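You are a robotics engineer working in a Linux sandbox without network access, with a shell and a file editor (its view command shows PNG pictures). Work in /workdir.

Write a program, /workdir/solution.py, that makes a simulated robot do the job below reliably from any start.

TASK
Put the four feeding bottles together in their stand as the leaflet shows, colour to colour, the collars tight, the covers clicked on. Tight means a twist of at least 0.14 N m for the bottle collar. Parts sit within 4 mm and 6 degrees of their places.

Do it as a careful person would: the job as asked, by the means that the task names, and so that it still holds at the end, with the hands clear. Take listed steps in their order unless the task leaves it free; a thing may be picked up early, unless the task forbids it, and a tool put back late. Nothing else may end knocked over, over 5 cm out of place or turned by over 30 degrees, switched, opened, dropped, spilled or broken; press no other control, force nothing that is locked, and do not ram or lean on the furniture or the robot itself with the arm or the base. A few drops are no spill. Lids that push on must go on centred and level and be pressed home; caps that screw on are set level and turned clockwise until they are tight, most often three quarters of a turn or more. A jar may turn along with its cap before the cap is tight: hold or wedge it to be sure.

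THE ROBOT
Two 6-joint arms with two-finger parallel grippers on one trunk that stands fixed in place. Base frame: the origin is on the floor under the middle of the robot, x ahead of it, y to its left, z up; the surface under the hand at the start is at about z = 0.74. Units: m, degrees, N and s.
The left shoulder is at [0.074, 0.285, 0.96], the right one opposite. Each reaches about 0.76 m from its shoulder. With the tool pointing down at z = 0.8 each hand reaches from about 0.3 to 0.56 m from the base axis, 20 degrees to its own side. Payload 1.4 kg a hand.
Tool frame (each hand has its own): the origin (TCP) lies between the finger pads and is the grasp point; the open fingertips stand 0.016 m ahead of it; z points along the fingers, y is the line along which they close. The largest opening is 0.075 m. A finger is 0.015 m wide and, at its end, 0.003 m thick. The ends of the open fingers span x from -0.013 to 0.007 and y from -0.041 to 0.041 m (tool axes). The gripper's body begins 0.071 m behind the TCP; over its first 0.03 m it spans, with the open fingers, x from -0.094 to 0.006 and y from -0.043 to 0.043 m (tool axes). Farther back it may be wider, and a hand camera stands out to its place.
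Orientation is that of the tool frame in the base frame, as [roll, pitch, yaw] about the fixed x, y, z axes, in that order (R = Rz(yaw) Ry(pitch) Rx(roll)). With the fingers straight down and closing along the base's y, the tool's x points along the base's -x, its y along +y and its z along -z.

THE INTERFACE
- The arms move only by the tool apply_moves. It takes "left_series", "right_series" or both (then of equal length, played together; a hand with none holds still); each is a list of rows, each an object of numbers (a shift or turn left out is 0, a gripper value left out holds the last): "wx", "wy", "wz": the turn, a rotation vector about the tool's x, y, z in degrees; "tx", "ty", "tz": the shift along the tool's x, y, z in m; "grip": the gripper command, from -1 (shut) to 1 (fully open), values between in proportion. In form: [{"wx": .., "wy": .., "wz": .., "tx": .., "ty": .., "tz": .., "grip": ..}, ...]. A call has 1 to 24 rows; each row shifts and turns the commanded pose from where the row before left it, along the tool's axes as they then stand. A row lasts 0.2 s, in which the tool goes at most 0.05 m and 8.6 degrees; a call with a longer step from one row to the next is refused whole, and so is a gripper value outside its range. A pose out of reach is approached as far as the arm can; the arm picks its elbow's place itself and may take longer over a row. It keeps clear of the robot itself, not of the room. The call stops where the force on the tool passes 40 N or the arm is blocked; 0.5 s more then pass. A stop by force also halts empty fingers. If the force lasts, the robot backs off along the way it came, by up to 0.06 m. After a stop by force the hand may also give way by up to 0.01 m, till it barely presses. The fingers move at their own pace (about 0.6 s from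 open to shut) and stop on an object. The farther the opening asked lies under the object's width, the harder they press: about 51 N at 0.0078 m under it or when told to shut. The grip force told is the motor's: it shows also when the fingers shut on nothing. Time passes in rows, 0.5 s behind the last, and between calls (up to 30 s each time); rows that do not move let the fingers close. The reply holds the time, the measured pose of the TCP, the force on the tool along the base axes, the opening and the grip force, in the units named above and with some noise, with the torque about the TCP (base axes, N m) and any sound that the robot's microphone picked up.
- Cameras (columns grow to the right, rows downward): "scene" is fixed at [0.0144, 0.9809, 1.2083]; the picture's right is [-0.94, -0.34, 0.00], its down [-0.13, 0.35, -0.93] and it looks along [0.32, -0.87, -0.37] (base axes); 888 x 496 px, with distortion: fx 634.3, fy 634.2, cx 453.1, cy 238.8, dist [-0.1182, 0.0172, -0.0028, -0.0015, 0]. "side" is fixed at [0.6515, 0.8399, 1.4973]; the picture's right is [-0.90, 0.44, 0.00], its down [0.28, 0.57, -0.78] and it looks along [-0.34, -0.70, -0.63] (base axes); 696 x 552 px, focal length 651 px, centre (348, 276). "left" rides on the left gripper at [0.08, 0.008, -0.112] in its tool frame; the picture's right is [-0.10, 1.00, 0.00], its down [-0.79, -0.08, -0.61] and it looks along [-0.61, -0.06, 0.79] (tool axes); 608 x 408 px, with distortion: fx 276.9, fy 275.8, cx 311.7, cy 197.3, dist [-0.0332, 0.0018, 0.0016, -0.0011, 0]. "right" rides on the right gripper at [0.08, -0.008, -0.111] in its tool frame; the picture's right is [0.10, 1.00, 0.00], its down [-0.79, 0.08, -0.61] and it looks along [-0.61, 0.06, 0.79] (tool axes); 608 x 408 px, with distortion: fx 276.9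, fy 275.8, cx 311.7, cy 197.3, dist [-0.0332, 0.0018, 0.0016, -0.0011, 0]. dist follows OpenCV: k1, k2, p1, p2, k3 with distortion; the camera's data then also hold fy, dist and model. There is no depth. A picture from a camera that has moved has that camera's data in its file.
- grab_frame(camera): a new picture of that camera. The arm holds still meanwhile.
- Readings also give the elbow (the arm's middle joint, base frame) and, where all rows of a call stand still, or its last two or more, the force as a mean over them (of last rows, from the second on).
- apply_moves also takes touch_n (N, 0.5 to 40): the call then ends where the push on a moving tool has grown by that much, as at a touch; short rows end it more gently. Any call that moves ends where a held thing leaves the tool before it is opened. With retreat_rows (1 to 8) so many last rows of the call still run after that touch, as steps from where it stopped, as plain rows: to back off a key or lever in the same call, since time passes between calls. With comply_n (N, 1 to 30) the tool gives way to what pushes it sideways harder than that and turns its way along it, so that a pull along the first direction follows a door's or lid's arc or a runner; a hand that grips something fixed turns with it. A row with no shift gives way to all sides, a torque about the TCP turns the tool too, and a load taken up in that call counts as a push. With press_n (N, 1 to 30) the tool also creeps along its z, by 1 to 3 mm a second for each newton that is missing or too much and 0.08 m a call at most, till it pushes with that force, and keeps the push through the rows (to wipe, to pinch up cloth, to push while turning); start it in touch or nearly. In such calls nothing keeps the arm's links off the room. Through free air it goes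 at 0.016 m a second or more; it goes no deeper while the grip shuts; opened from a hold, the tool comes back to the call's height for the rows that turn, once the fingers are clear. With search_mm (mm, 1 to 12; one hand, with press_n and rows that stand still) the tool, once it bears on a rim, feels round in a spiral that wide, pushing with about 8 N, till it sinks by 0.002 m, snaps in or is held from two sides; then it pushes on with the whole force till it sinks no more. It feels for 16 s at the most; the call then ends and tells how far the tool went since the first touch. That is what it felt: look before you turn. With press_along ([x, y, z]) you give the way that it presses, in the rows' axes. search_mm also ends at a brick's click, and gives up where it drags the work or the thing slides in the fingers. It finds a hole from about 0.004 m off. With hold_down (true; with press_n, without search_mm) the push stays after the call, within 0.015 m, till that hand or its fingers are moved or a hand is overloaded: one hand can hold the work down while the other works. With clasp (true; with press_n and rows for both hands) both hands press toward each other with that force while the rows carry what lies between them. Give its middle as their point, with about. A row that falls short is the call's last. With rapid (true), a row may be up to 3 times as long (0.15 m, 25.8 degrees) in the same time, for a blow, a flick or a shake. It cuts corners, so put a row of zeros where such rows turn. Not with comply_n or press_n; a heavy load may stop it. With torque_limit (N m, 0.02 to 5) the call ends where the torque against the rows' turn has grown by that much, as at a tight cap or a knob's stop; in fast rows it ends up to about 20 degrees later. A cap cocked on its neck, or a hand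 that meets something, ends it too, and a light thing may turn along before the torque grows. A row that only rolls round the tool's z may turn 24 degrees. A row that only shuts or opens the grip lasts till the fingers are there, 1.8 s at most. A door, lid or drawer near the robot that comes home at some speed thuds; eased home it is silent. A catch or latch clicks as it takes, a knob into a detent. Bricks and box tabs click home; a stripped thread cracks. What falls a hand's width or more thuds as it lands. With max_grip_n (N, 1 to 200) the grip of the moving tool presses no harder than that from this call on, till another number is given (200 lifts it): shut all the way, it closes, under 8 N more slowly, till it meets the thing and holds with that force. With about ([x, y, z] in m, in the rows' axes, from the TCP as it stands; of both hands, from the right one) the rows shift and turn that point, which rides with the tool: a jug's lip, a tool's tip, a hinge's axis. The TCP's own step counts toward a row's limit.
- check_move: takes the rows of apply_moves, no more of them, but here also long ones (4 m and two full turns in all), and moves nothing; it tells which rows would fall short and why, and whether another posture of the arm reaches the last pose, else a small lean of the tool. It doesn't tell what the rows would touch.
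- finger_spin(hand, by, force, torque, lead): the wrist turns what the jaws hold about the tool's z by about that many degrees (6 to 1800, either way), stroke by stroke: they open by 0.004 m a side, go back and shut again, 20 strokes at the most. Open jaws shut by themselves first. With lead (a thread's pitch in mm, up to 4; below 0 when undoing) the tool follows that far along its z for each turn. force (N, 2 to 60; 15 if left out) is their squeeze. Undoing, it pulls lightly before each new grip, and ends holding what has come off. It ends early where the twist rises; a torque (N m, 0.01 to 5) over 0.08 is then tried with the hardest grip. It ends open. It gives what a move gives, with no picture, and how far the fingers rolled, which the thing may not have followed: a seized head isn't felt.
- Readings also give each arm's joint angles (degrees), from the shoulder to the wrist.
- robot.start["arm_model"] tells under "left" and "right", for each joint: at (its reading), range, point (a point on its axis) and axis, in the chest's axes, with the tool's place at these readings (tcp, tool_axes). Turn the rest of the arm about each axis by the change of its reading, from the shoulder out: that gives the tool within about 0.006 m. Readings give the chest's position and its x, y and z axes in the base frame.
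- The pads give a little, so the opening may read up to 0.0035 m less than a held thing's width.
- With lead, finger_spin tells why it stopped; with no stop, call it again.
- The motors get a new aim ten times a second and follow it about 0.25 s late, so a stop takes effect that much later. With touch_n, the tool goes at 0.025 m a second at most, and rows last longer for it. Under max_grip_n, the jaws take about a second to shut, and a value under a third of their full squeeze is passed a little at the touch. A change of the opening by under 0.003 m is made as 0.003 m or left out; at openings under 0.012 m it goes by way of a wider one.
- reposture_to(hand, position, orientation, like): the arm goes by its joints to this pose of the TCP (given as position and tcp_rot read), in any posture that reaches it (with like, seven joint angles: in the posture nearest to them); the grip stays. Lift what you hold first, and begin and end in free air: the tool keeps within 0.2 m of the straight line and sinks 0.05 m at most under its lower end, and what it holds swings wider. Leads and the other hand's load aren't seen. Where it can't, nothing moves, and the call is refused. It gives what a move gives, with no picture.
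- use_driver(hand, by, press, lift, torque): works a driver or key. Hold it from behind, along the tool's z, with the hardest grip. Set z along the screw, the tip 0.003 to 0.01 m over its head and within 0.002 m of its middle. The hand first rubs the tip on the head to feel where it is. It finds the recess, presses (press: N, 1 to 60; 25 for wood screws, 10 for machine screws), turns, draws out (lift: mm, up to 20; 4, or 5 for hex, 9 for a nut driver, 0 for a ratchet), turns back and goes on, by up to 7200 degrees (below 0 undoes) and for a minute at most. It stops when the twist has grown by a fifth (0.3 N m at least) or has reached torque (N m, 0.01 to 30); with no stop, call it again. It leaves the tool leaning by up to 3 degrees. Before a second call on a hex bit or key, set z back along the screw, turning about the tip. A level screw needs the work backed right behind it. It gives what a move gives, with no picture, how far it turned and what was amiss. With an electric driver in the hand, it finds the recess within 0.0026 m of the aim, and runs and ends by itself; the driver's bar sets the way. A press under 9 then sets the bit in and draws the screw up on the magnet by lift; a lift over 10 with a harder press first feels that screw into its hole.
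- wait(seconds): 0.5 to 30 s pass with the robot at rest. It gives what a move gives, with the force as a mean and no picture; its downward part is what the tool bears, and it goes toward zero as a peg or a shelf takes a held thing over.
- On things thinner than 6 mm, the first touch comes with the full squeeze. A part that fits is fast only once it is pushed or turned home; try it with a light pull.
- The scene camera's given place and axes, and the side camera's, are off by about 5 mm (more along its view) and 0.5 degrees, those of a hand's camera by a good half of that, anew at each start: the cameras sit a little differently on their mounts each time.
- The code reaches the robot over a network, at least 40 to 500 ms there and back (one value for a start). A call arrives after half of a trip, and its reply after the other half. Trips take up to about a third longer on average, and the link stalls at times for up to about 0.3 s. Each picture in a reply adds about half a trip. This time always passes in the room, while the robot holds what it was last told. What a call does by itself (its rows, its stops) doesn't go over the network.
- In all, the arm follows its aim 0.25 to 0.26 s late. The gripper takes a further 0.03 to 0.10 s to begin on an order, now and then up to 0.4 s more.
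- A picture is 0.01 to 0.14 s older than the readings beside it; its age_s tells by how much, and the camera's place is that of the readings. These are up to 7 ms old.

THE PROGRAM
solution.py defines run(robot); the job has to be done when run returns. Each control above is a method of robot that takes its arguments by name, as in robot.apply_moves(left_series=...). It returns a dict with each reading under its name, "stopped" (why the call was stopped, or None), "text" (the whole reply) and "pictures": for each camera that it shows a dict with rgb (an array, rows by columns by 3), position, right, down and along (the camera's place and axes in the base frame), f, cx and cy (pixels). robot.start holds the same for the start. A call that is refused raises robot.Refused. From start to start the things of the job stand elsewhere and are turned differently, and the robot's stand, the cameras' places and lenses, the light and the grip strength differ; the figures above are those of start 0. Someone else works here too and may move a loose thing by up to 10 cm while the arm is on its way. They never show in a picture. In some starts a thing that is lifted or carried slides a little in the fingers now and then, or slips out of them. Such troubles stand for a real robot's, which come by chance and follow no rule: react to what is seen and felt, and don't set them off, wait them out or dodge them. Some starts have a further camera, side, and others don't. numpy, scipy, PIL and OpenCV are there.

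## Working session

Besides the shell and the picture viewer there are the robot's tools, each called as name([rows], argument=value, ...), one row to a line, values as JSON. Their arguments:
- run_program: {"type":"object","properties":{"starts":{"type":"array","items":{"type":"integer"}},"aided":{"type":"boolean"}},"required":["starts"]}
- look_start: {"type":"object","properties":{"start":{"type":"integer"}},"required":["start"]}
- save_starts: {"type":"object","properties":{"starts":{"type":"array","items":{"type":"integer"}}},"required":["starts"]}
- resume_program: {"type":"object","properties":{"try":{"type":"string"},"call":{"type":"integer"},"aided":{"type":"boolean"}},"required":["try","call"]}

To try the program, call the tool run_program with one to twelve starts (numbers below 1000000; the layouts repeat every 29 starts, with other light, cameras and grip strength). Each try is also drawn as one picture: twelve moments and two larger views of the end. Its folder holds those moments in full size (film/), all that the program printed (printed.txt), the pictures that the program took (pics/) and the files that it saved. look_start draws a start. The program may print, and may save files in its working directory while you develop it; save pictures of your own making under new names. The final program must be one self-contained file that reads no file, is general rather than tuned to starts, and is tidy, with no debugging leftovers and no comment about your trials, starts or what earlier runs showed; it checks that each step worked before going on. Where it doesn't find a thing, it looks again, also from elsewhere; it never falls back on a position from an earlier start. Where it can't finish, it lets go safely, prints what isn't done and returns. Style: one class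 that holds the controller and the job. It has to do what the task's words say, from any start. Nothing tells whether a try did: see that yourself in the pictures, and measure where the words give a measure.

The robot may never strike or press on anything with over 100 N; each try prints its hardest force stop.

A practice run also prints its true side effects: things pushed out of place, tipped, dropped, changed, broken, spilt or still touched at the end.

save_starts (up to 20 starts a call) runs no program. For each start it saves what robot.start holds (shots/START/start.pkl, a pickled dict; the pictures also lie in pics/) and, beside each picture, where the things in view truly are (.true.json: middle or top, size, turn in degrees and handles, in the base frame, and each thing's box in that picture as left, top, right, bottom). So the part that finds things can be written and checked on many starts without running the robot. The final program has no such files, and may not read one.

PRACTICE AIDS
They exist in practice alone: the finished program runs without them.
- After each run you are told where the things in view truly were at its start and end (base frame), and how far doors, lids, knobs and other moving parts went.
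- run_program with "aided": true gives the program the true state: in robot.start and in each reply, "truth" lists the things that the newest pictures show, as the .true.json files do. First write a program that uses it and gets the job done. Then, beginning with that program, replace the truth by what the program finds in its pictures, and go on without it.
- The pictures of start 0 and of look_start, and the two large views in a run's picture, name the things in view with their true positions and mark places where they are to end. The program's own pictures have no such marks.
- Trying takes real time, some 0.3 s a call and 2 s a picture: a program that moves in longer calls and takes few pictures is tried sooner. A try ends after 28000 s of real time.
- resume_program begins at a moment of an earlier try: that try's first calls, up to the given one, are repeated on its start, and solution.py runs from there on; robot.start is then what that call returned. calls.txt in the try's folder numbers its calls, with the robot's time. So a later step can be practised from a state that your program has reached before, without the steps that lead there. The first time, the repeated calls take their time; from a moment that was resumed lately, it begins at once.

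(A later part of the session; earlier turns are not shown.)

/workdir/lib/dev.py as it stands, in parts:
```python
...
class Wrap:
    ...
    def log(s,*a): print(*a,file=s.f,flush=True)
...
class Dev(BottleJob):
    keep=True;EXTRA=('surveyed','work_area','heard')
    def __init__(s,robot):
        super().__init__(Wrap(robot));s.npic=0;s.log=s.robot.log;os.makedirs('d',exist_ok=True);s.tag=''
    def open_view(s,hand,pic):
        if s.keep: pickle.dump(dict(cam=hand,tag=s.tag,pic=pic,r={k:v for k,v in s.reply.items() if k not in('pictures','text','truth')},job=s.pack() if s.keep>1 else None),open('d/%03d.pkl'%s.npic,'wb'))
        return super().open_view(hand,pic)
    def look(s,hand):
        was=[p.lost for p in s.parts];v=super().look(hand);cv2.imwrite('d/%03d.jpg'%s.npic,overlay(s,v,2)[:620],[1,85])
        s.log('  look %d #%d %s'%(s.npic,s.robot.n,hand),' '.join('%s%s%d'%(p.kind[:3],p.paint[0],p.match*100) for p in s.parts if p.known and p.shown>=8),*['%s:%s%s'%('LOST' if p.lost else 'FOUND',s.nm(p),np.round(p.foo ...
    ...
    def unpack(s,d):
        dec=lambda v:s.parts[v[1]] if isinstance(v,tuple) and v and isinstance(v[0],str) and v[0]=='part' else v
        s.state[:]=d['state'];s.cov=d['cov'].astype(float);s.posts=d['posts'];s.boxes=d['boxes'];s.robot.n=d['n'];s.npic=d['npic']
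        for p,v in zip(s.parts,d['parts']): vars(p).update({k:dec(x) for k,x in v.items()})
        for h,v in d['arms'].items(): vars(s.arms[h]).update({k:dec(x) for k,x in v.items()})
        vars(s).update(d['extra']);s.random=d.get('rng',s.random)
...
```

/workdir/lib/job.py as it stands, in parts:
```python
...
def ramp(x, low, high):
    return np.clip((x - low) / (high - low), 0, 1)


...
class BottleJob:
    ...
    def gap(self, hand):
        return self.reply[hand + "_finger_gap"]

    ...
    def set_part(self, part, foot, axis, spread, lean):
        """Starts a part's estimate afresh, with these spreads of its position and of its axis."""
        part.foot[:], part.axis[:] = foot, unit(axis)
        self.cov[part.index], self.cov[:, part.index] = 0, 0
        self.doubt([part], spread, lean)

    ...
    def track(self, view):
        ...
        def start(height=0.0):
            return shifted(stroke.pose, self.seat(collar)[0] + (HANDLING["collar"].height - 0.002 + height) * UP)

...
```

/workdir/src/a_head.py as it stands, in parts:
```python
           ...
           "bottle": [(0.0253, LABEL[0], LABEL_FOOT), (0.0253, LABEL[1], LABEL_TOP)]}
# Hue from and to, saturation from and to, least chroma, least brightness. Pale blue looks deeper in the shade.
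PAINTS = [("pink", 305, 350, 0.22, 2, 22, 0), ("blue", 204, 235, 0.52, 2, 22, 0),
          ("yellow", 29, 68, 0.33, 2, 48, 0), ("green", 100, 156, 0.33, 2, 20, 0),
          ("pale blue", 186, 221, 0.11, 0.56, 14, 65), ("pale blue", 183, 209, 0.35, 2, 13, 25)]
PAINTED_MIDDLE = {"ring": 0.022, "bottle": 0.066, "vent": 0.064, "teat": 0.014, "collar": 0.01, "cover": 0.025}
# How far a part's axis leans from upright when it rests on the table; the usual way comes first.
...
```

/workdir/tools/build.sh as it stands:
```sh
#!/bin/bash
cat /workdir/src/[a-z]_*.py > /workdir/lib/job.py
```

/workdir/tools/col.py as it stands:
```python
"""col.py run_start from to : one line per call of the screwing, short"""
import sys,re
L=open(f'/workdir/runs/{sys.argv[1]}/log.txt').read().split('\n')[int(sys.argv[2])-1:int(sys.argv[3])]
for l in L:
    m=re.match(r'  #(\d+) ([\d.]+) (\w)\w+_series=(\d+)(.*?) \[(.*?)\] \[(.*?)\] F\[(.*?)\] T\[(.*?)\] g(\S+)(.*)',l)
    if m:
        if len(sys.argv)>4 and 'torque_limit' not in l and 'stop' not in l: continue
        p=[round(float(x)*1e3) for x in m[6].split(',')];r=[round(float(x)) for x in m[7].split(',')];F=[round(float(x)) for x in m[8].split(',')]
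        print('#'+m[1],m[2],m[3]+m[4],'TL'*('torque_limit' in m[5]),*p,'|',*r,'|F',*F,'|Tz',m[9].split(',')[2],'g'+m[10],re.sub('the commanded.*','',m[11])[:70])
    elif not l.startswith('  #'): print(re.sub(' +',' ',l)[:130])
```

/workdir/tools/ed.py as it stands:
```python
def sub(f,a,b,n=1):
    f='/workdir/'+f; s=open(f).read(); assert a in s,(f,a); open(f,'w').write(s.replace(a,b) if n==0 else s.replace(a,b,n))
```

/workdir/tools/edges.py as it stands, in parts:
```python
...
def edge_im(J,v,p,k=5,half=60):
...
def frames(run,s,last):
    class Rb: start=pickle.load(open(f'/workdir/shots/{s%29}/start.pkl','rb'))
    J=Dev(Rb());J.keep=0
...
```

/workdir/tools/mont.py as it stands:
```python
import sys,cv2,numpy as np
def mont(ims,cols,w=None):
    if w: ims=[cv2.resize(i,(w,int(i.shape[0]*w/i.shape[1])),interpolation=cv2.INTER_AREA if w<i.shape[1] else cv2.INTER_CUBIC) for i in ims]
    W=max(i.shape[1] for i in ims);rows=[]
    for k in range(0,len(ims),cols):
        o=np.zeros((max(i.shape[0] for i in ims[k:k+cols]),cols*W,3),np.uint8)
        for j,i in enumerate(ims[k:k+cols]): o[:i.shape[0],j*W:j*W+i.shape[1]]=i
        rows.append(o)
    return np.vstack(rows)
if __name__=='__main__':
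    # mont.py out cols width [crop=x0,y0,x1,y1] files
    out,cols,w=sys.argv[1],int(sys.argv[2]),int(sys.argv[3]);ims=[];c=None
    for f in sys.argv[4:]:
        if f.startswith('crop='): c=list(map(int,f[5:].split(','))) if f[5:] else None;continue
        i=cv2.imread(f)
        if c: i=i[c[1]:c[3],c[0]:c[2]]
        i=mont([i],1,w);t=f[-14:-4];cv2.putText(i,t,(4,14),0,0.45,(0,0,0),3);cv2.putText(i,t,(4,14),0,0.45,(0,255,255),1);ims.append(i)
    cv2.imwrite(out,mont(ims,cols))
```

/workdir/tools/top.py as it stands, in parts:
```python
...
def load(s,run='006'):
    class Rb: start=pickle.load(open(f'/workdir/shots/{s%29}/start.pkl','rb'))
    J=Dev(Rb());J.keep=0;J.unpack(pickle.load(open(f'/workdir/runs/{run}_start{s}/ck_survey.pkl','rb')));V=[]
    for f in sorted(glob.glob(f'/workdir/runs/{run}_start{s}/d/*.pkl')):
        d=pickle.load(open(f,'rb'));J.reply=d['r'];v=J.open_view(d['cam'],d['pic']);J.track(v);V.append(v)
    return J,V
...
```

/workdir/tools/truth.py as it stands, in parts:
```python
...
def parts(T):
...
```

```bash
cd /workdir; python3 tools/col.py 024_start0 667 737; python3 tools/col.py 024_start22 1336 1452 t
```

```text
 STROKE right cost 7.3 angle 150 z [-0.06 0.34 -0.94] lean [-0. -0. 0.]
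#547 807.9 r1  486 -130 922 | -180 18 -160 |F 0 0 -1 |Tz  -0.05 g59.8/0 
#548 811.0 r12  489 -128 928 | 180 20 -80 |F -6 -2 -2 |Tz  -0.02 g59.8/0 
 look 164 #549 right rinp84 rinb3 riny85 ring62 botp68 boty80 botg100 venp57 teay93 teay83 teay94 colp93 coly95 colg40
#550 813.1 r2  486 -129 909 | 179 20 -80 |F -7 -3 -2 |Tz  0.01 g59.8/0 
#551 814.0 r1  486 -129 911 | 179 20 -80 |F -1 0 1 |Tz  0.04 g59.8/0 
#552 815.4 r3  487 -129 887 | 179 20 -80 |F 1 1 2 |Tz  0.01 g59.8/0 
#553 816.2 r1  487 -129 881 | 179 20 -80 |F 0 1 1 |Tz  0.02 g59.8/0 
#554 817.5 r1  487 -129 881 | 179 20 -80 |F 3 1 -1 |Tz  0.01 g46.3/41 
#555 819.2 r5  487 -130 879 | 179 20 -80 |F 0 -1 12 |Tz  -0.04 g46.3/41 
#556 824.2 r22 TL 485 -129 878 | -178 20 131 |F 2 0 12 |Tz  0.05 g46.3/41 
#557 825.9 r4  486 -129 880 | -178 20 131 |F -8 -4 -1 |Tz  -0.02 g46.3/40 
#558 827.0 r1  486 -129 879 | -178 20 131 |F 0 -1 -1 |Tz  -0.01 g60.3/0 
#559 832.5 r24  487 -129 883 | 179 20 -80 |F -7 -1 -1 |Tz  -0.07 g60.3/0 
 look 165 #560 right rinp95 rinb0 botp64 boty88 venp57 teay75 teay55 colp92 coly98 colg65
#561 834.5 r1  487 -129 882 | 179 20 -80 |F -1 0 1 |Tz  0.0 g60.3/0 
#562 836.0 r1  487 -129 881 | 179 20 -80 |F 1 1 1 |Tz  0.01 g46.8/38 
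#563 837.6 r5  487 -130 880 | 179 20 -80 |F -1 0 13 |Tz  0.02 g46.8/38 
#564 842.8 r22 TL 485 -130 878 | -178 20 131 |F 3 2 12 |Tz  0.04 g46.8/38 
#565 844.2 r4  485 -131 880 | -178 20 131 |F -1 -2 1 |Tz  -0.03 g46.8/38 
#566 846.2 r1  486 -132 880 | -178 20 131 |F 0 0 0 |Tz  -0.01 g59.8/0 
#567 851.7 r24  487 -128 881 | 179 20 -80 |F -3 -1 -1 |Tz  -0.02 g59.8/0 
 look 166 #568 right rinp93 rinb0 botp66 boty86 venp56 teay65 teay61 colp92 coly100 colg58
#569 853.5 r1  486 -130 880 | 179 20 -80 |F -4 0 0 |Tz  0.0 g59.8/0 
#570 854.7 r1  486 -130 881 | 179 20 -80 |F 2 0 1 |Tz  0.03 g46.5/38 
#571 856.4 r5  486 -130 879 | 179 20 -80 |F -3 -1 10 |Tz  0.02 g46.5/38 
#572 861.5 r22 TL 484 -130 878 | -178 19 131 |F 2 1 12 |Tz  0.06 g46.5/38 
#573 863.0 r4  485 -130 879 | -178 20 131 |F -3 -1 0 |Tz  -0.01 g46.5/38 
#574 864.0 r1  485 -130 880 | -178 20 131 |F 0 0 0 |Tz  -0.01 g59.5/0 
#575 869.8 r24  487 -128 882 | 179 20 -80 |F 7 3 1 |Tz  0.04 g59.5/0 
 look 167 #576 right rinp93 rinb0 botp70 boty86 venp62 teay91 teay54 colp90 coly94 colg68
#577 871.5 r1  486 -130 881 | 179 20 -80 |F -3 -1 -1 |Tz  -0.03 g59.5/0 
#578 872.8 r1  486 -130 880 | 179 20 -80 |F 5 2 1 |Tz  -0.04 g46.3/40 
#579 874.5 r5  485 -130 878 | 178 20 -80 |F -4 -1 10 |Tz  0.05 g46.3/40 
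#580 880.0 r22 TL 486 -131 877 | -178 20 131 |F -4 -3 10 |Tz  0.17 g46.3/40 
#581 881.5 r4  484 -130 879 | -178 20 131 |F 2 0 1 |Tz  -0.02 g46.3/40 
#582 882.6 r1  484 -130 879 | -178 20 131 |F 0 0 0 |Tz  0.04 g60.3/0 
#583 888.0 r24  486 -129 880 | 179 20 -80 |F -4 -1 0 |Tz  -0.05 g60.3/0 
 look 168 #584 right rinp95 rinb0 botp70 boty86 venp53 teay80 teay56 colp88 coly96 colg63
#585 890.5 r1  486 -129 881 | 179 20 -80 |F 0 0 2 |Tz  -0.01 g46.8/40 
#586 892.2 r5  486 -130 879 | 179 20 -80 |F 1 1 13 |Tz  0.02 g46.8/39 
#587 898.0 r22 TL 485 -132 879 | -178 20 132 |F 1 1 11 |Tz  0.21 g46.8/40 
#588 899.5 r4  486 -132 881 | -178 20 132 |F -2 -1 0 |Tz  0.02 g46.8/40 
#589 900.6 r1  486 -131 880 | -178 20 132 |F 0 1 1 |Tz  0.01 g59.8/0 
#590 906.0 r24  485 -129 882 | 179 20 -80 |F -4 0 -1 |Tz  -0.04 g59.8/0 
 look 169 #591 right rinp90 rinb0 botp68 boty82 venp50 teay76 teay12 colp93 coly98 colg60
#592 908.2 r3  485 -130 920 | 179 20 -80 |F -1 0 -1 |Tz  -0.04 g59.8/0 
 STROKE right cost 5.2 angle 70 z [ 0.13 0.22 -0.97] lean [-8.99 -0.33 0. ]
#593 909.5 r1  485 -130 920 | 179 20 -80 |F -1 0 -1 |Tz  0.03 g59.8/0 
#594 911.6 r7  487 -131 917 | 179 14 -120 |F -2 -2 0 |Tz  0.05 g59.8/0 
 look 170 #595 right rinp100 rinb90 riny97 botp65 venp89 teay86 colp94
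#596 913.2 r1  486 -128 910 | 179 14 -120 |F 2 0 2 |Tz  0.01 g59.8/0 
#597 914.5 r3  487 -128 885 | 180 14 -120 |F 5 1 1 |Tz  0.01 g59.8/0 
#598 915.4 r1  487 -128 884 | 180 15 -120 |F 0 0 0 |Tz  0.01 g59.8/0 
#599 916.3 r1  486 -128 881 | 179 14 -120 |F -2 0 0 |Tz  0.04 g59.8/0 
#600 917.7 r1  486 -128 880 | 179 14 -120 |F 1 1 0 |Tz  0.02 g46.8/39 
#601 919.6 r6  485 -129 878 | 179 14 -120 |F 1 0 19 |Tz  0.03 g46.8/39 
#602 921.5 r6  484 -113 879 | -177 7 -119 |F -2 -2 17 |Tz  0.03 g46.8/39 
#603 929.5 r22 TL 483 -112 883 | -170 13 -177 |F 3 2 1 |Tz  0.04 g46.8/39  stopped in row 21 (right hand): the torque grew by the amount asked; 
#604 931.5 r6  482 -112 880 | -170 13 -177 |F -1 -1 18 |Tz  -0.01 g46.8/39 
#605 933.0 r4 TL 483 -111 884 | -170 14 -180 |F 4 3 2 |Tz  0.03 g46.8/39  stopped in row 3 (right hand): the torque grew by the amount asked; 
#606 934.5 r4  482 -130 881 | -179 14 177 |F 2 1 2 |Tz  -0.01 g46.8/39 
#607 935.3 r1  482 -130 881 | -179 14 177 |F 2 0 2 |Tz  0.01 g46.8/40 
#608 936.4 r1  482 -129 880 | -179 14 177 |F -1 -1 1 |Tz  0.0 g59.8/0 
#609 941.9 r24  484 -128 878 | 179 14 -121 |F 0 0 0 |Tz  -0.05 g59.8/0 
 look 171 #610 right rinp100 rinb94 riny100 botp79 teay61 colp93
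#611 943.9 r3  482 -128 913 | 179 14 -121 |F 0 0 -1 |Tz  0.01 g59.8/0 
#612 946.1 r6  480 -164 942 | 179 41 -91 |F -6 1 0 |Tz  -0.03 g59.8/0 
 look 172 #613 right botp95 boty82 venp67 teay87 teay68 teay50 colp92 coly100
 VERIFY collar0p [-0.26 -0.35 -3.22] [ 0.04 -0.94 100. ] m0.92 s0.75
CHECKPOINT 613 613
 STROKE left cost 5.3 angle 200 z [ 0.02 0.09 -1. ] lean [ 0. 0. -0.]
 look 284 #1055 left rinp91 botp80 venp53 teay97 colp97
#1062 1248.1 l24 TL 443 165 876 | -180 6 97 |F 1 -1 11 |Tz  0.08 g47.0/33 
#1063 1249.7 l5 TL 442 167 876 | 180 6 62 |F 1 -1 11 |Tz  0.06 g47.0/32 
 look 285 #1068 left rinp91 botp79 venp45 teay94 colp95 covp95
#1073 1273.4 l24 TL 442 166 880 | 180 7 97 |F 1 -2 11 |Tz  0.07 g46.7/32 
#1074 1275.0 l5 TL 441 167 880 | 179 7 62 |F 2 -1 11 |Tz  0.08 g46.7/32 
 look 286 #1079 left rinp94 botp86 venp47 teay92 colp88 covp100
#1082 1298.2 l24 TL 442 167 878 | -180 7 97 |F 2 0 10 |Tz  0.1 g46.4/32 
#1083 1299.8 l5 TL 441 168 878 | 179 7 63 |F 0 0 10 |Tz  0.07 g46.4/33 
 look 287 #1088 left rinp95 botp84 venp48 teay97 colp90 covp100
#1091 1323.4 l24 TL 443 166 878 | -180 7 98 |F 0 -1 9 |Tz  0.12 g46.2/32 
#1092 1325.0 l5 TL 440 166 878 | 179 7 63 |F 2 0 10 |Tz  0.05 g46.2/33 
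 look 288 #1097 left rinp98 botp88 venp50 teay98 colp94 covp100
 STROKE left cost 5.0 angle 70 z [ 0.13 0.11 -0.98] lean [ 9. 0. -0.]
 look 289 #1101 left rinp96 rinb90 botp81 botb18 teay100 colp96 covp93
#1110 1361.6 l22 TL 446 146 878 | 173 8 152 |F 1 1 17 |Tz  0.05 g46.2/36 
 look 290 #1115 left rinp97 rinb66 botp87 botb4 teay91 colp95 covp94
#1120 1384.8 l22 TL 445 147 878 | 174 7 153 |F 0 0 17 |Tz  0.19 g46.2/33 
 look 291 #1125 left rinp98 rinb67 botp86 botb20 teay95 colp92 covp100
#1132 1409.6 l22 TL 444 148 878 | 174 7 153 |F 1 -1 16 |Tz  0.19 g46.2/32 
 look 292 #1137 left rinp95 rinb72 botp87 botb11 teay91 colp95 covp97
#1141 1432.9 l22 TL 444 148 880 | 174 7 153 |F 0 0 16 |Tz  0.15 g46.2/34 
 look 293 #1146 left rinp100 rinb70 botp84 botb11 teay85 colp95 covp97
#1150 1455.8 l22 TL 446 148 878 | 174 7 152 |F -4 1 15 |Tz  0.13 g46.2/33 
 look 294 #1155 left rinp98 rinb75 botp85 botb15 teay90 colp88 covp94
#1160 1479.3 l22 TL 444 148 878 | 174 7 153 |F -2 1 16 |Tz  0.05 g46.2/33 
 look 295 #1165 left rinp100 rinb68 botp86 botb36 teay91 colp93 covp97
TROUBLE collar0p RuntimeError('it does not come tight') ['tighten']
```

```bash
cd /workdir; cat > /tmp/t.py <<'E'
import sys;sys.path.insert(0,'/workdir/tools')
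from edges import *
ims=[]
for s,k in [(0,138),(0,130),(0,147),(22,177),(22,165),(22,493),(22,95),(0,136)]:
    d=pickle.load(open(f'/workdir/runs/024_start{s}/d/{k:03d}.pkl','rb'));rgb=np.asarray(d['pic']['rgb'],np.float32)
    hsv=cv2.cvtColor(cv2.GaussianBlur(rgb,(0,0),.7),cv2.COLOR_RGB2HSV);h,sa,v=cv2.split(hsv)
    def box(h0,h1,s0,c): return ramp(h,h0-3,h0+3)*ramp(h,h1+3,h1-3)*ramp(sa,s0*.8,s0*1.2)*ramp(sa*v,c*.7,c*1.3)
    a=box(29,68,.33,48);b=box(33,60,.62,16)
    c=(slice(90,260),slice(240,380));out=[np.clip(rgb*1.5,0,255).astype(np.uint8)[...,::-1][c],(np.dstack([a,np.maximum(a,b),np.maximum(a,b)])*255).astype(np.uint8)[c],cv2.applyColorMap(np.clip((h-15)*7,0,255).astype(np.uint8),cv2.COLORMAP_JET)[c],cv2.applyColorMap((sa*255).astype(np.uint8),cv2.COLORMAP_JET)[c]]
    ims.append(np.vstack(out))
cv2.imwrite('/workdir/v/a.jpg',mont(ims,8,190))
E
python3 /tmp/t.py
```

```text
(no output)
```

View /workdir/v/a.jpg

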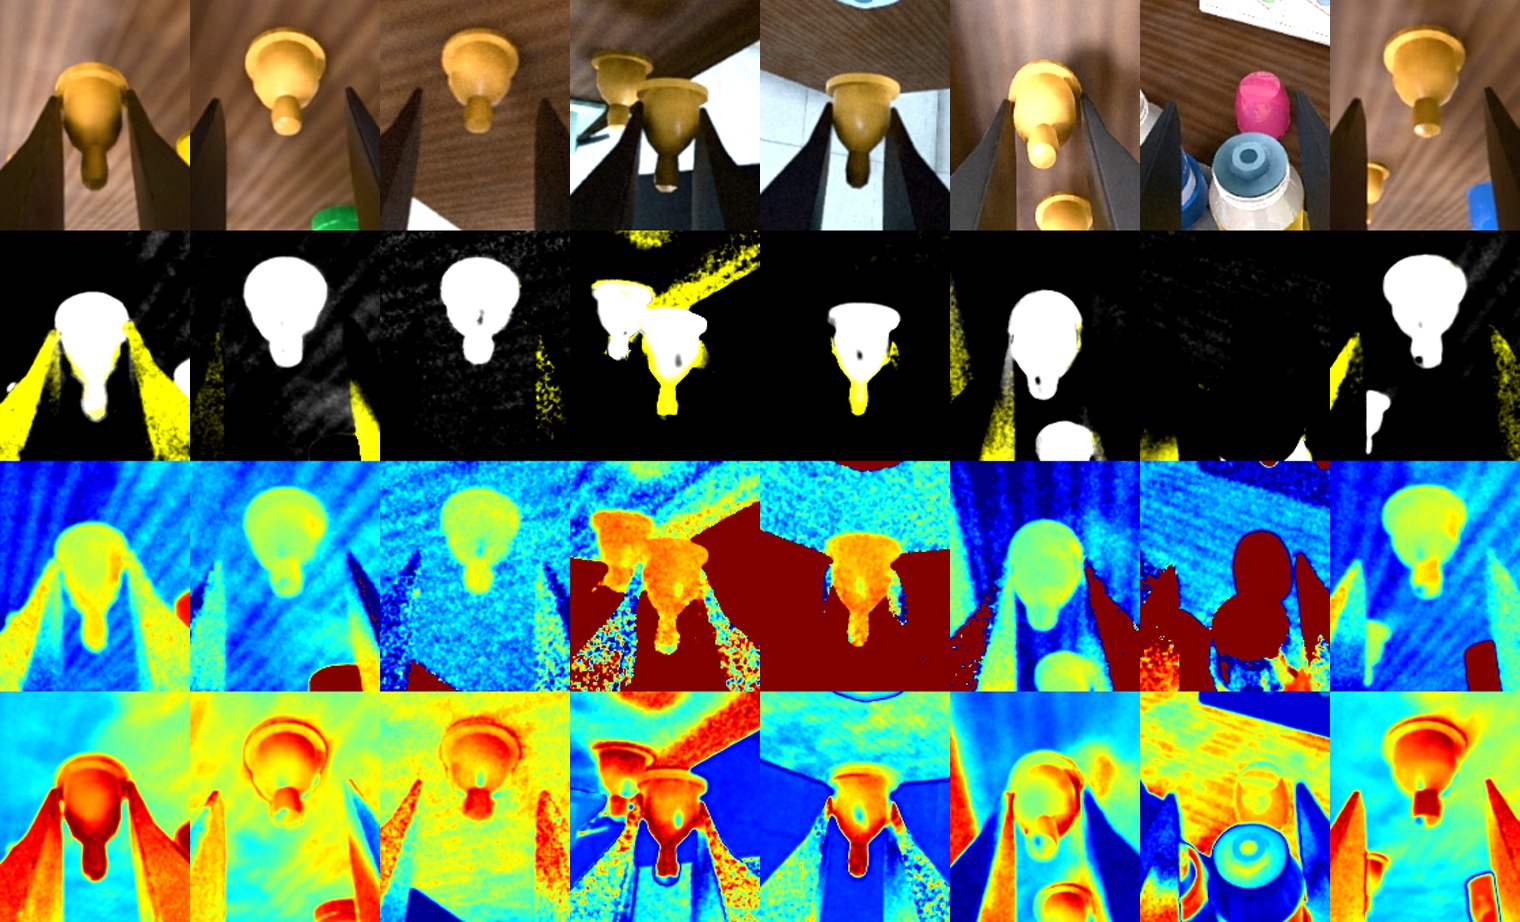

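```bash
cd /workdir; df -h . | tail -1; du -sh runs/024_start0/* | sort -h | tail -3; du -sh runs; ls runs/024_start0/pics | head -5; ls runs/024_start0/pics | wc -l; python3 - <<'E'
import pickle,numpy as np,cv2,glob
d=pickle.load(open('runs/024_start0/d/010.pkl','rb'));print({k:(type(v),getattr(v,'shape',v)) for k,v in d['pic'].items()})
E
```

```text
/dev/vda        252G  4.1G   78G   5% /
3.5M	runs/024_start0/film
79M	runs/024_start0/pics
183M	runs/024_start0/d
2.2G	runs
000_left.json
000_left.png
000_right.json
000_right.png
000_scene.json
462
{'position': (<class 'numpy.ndarray'>, (3,)), 'right': (<class 'numpy.ndarray'>, (3,)), 'down': (<class 'numpy.ndarray'>, (3,)), 'along': (<class 'numpy.ndarray'>, (3,)), 'f': (<class 'float'>, 276.9), 'cx': (<class 'float'>, 311.7), 'cy': (<class 'float'>, 197.3), 'fy': (<class 'float'>, 275.8), 'dist': (<class 'numpy.ndarray'>, (5,)), 'model': (<class 'str'>, 'radial'), 'age_s': (<class 'float'>, 0.106), 'rgb': (<class 'numpy.ndarray'>, (408, 608, 3))}
```

```bash
cd /workdir; python3 - <<'E'
import sys;sys.path.insert(0,'tools')
from ed import sub
sub('src/a_head.py','''least chroma, least brightness. Pale blue looks deeper in the shade.''','''least chroma, least brightness. Two paints look deeper in the shade.''')
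sub('src/a_head.py','''          ("yellow", 29, 68, 0.33, 2, 48, 0), ("green", 100, 156, 0.33, 2, 20, 0),
''','''          ("green", 100, 156, 0.33, 2, 20, 0),
          ("yellow", 29, 68, 0.33, 2, 48, 0), ("yellow", 33, 60, 0.66, 2, 21, 0),
''')
sub('lib/dev.py','keep=True;','keep=2;')
E
tools/build.sh; cat > /tmp/t.py <<'E'
import sys;sys.path.insert(0,'/workdir/tools')
from edges import *
def held(run,s):
    L=open(f'/workdir/runs/{run}_start{s}/log.txt').read().split('\n');ck=k=None
    for l in L:
        if l.startswith('CHECKPOINT'): ck=l.split()[1]
        if l.startswith('  look'): k=int(l.split()[1])
        if l.startswith(' HOLD teat'):
            v=re.findall(r'\[(.*?)\]',l);yield ck,k,int(l.split()[1][4]),np.array(v[0].split(),float)/1e3,np.array(v[1].split(),float)/100
ims=[]
for s,ks in((0,(0,3,8)),(22,(0,4,33,39))):
  H=list(held('024',s))
  for ck,k,i,f,a in [H[j] for j in ks]:
    class Rb: start=pickle.load(open(f'/workdir/shots/{s%29}/start.pkl','rb'))
    J=Dev(Rb());J.keep=0;J.unpack(pickle.load(open(f'/workdir/runs/024_start{s}/ck_{ck}.pkl','rb')))
    d=pickle.load(open(f'/workdir/runs/024_start{s}/d/{k:03d}.pkl','rb'));J.reply=d['r'];p=J.parts[12+i];p.hand=d['cam'];J.set_part(p,f,a,[.003,.0005,.003],[.003,.08,.003])
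    v=J.open_view(d['cam'],d['pic']);J.track(v);print(s,k,J.gap(p.hand),p.match,p.foot*1e3,p.axis);v.rgb=v.rgb*1.4;ims.append(edge_im(J,v,p,4,55)[0])
cv2.imwrite('/workdir/v/a.jpg',mont(ims,4,440))
E
python3 /tmp/t.py
```

```text
0 131 0.0211 0.654320987654321 [ 4.4   0.14 20.77] [-0.25 -0.   -0.97]
0 138 0.0255 0.32954545454545453 [ 7.77  0.   18.09] [-0.43  0.   -0.9 ]
0 149 0.0213 0.9078947368421053 [ 8.73  0.36 20.13] [-0.46  0.01 -0.89]
22 104 0.0208 0.935064935064935 [ 5.47 -0.39 17.02] [-0.11  0.01 -0.99]
22 111 0.0213 0.8227848101265823 [ 6.09  0.09 19.01] [-0.18 -0.   -0.98]
22 170 0.0221 0.9875 [ 6.75 -0.01 17.58] [-0.17 -0.   -0.99]
22 183 0.0219 0.8333333333333334 [ 2.8  -0.41 16.05] [ 0.11  0.01 -0.99]
```

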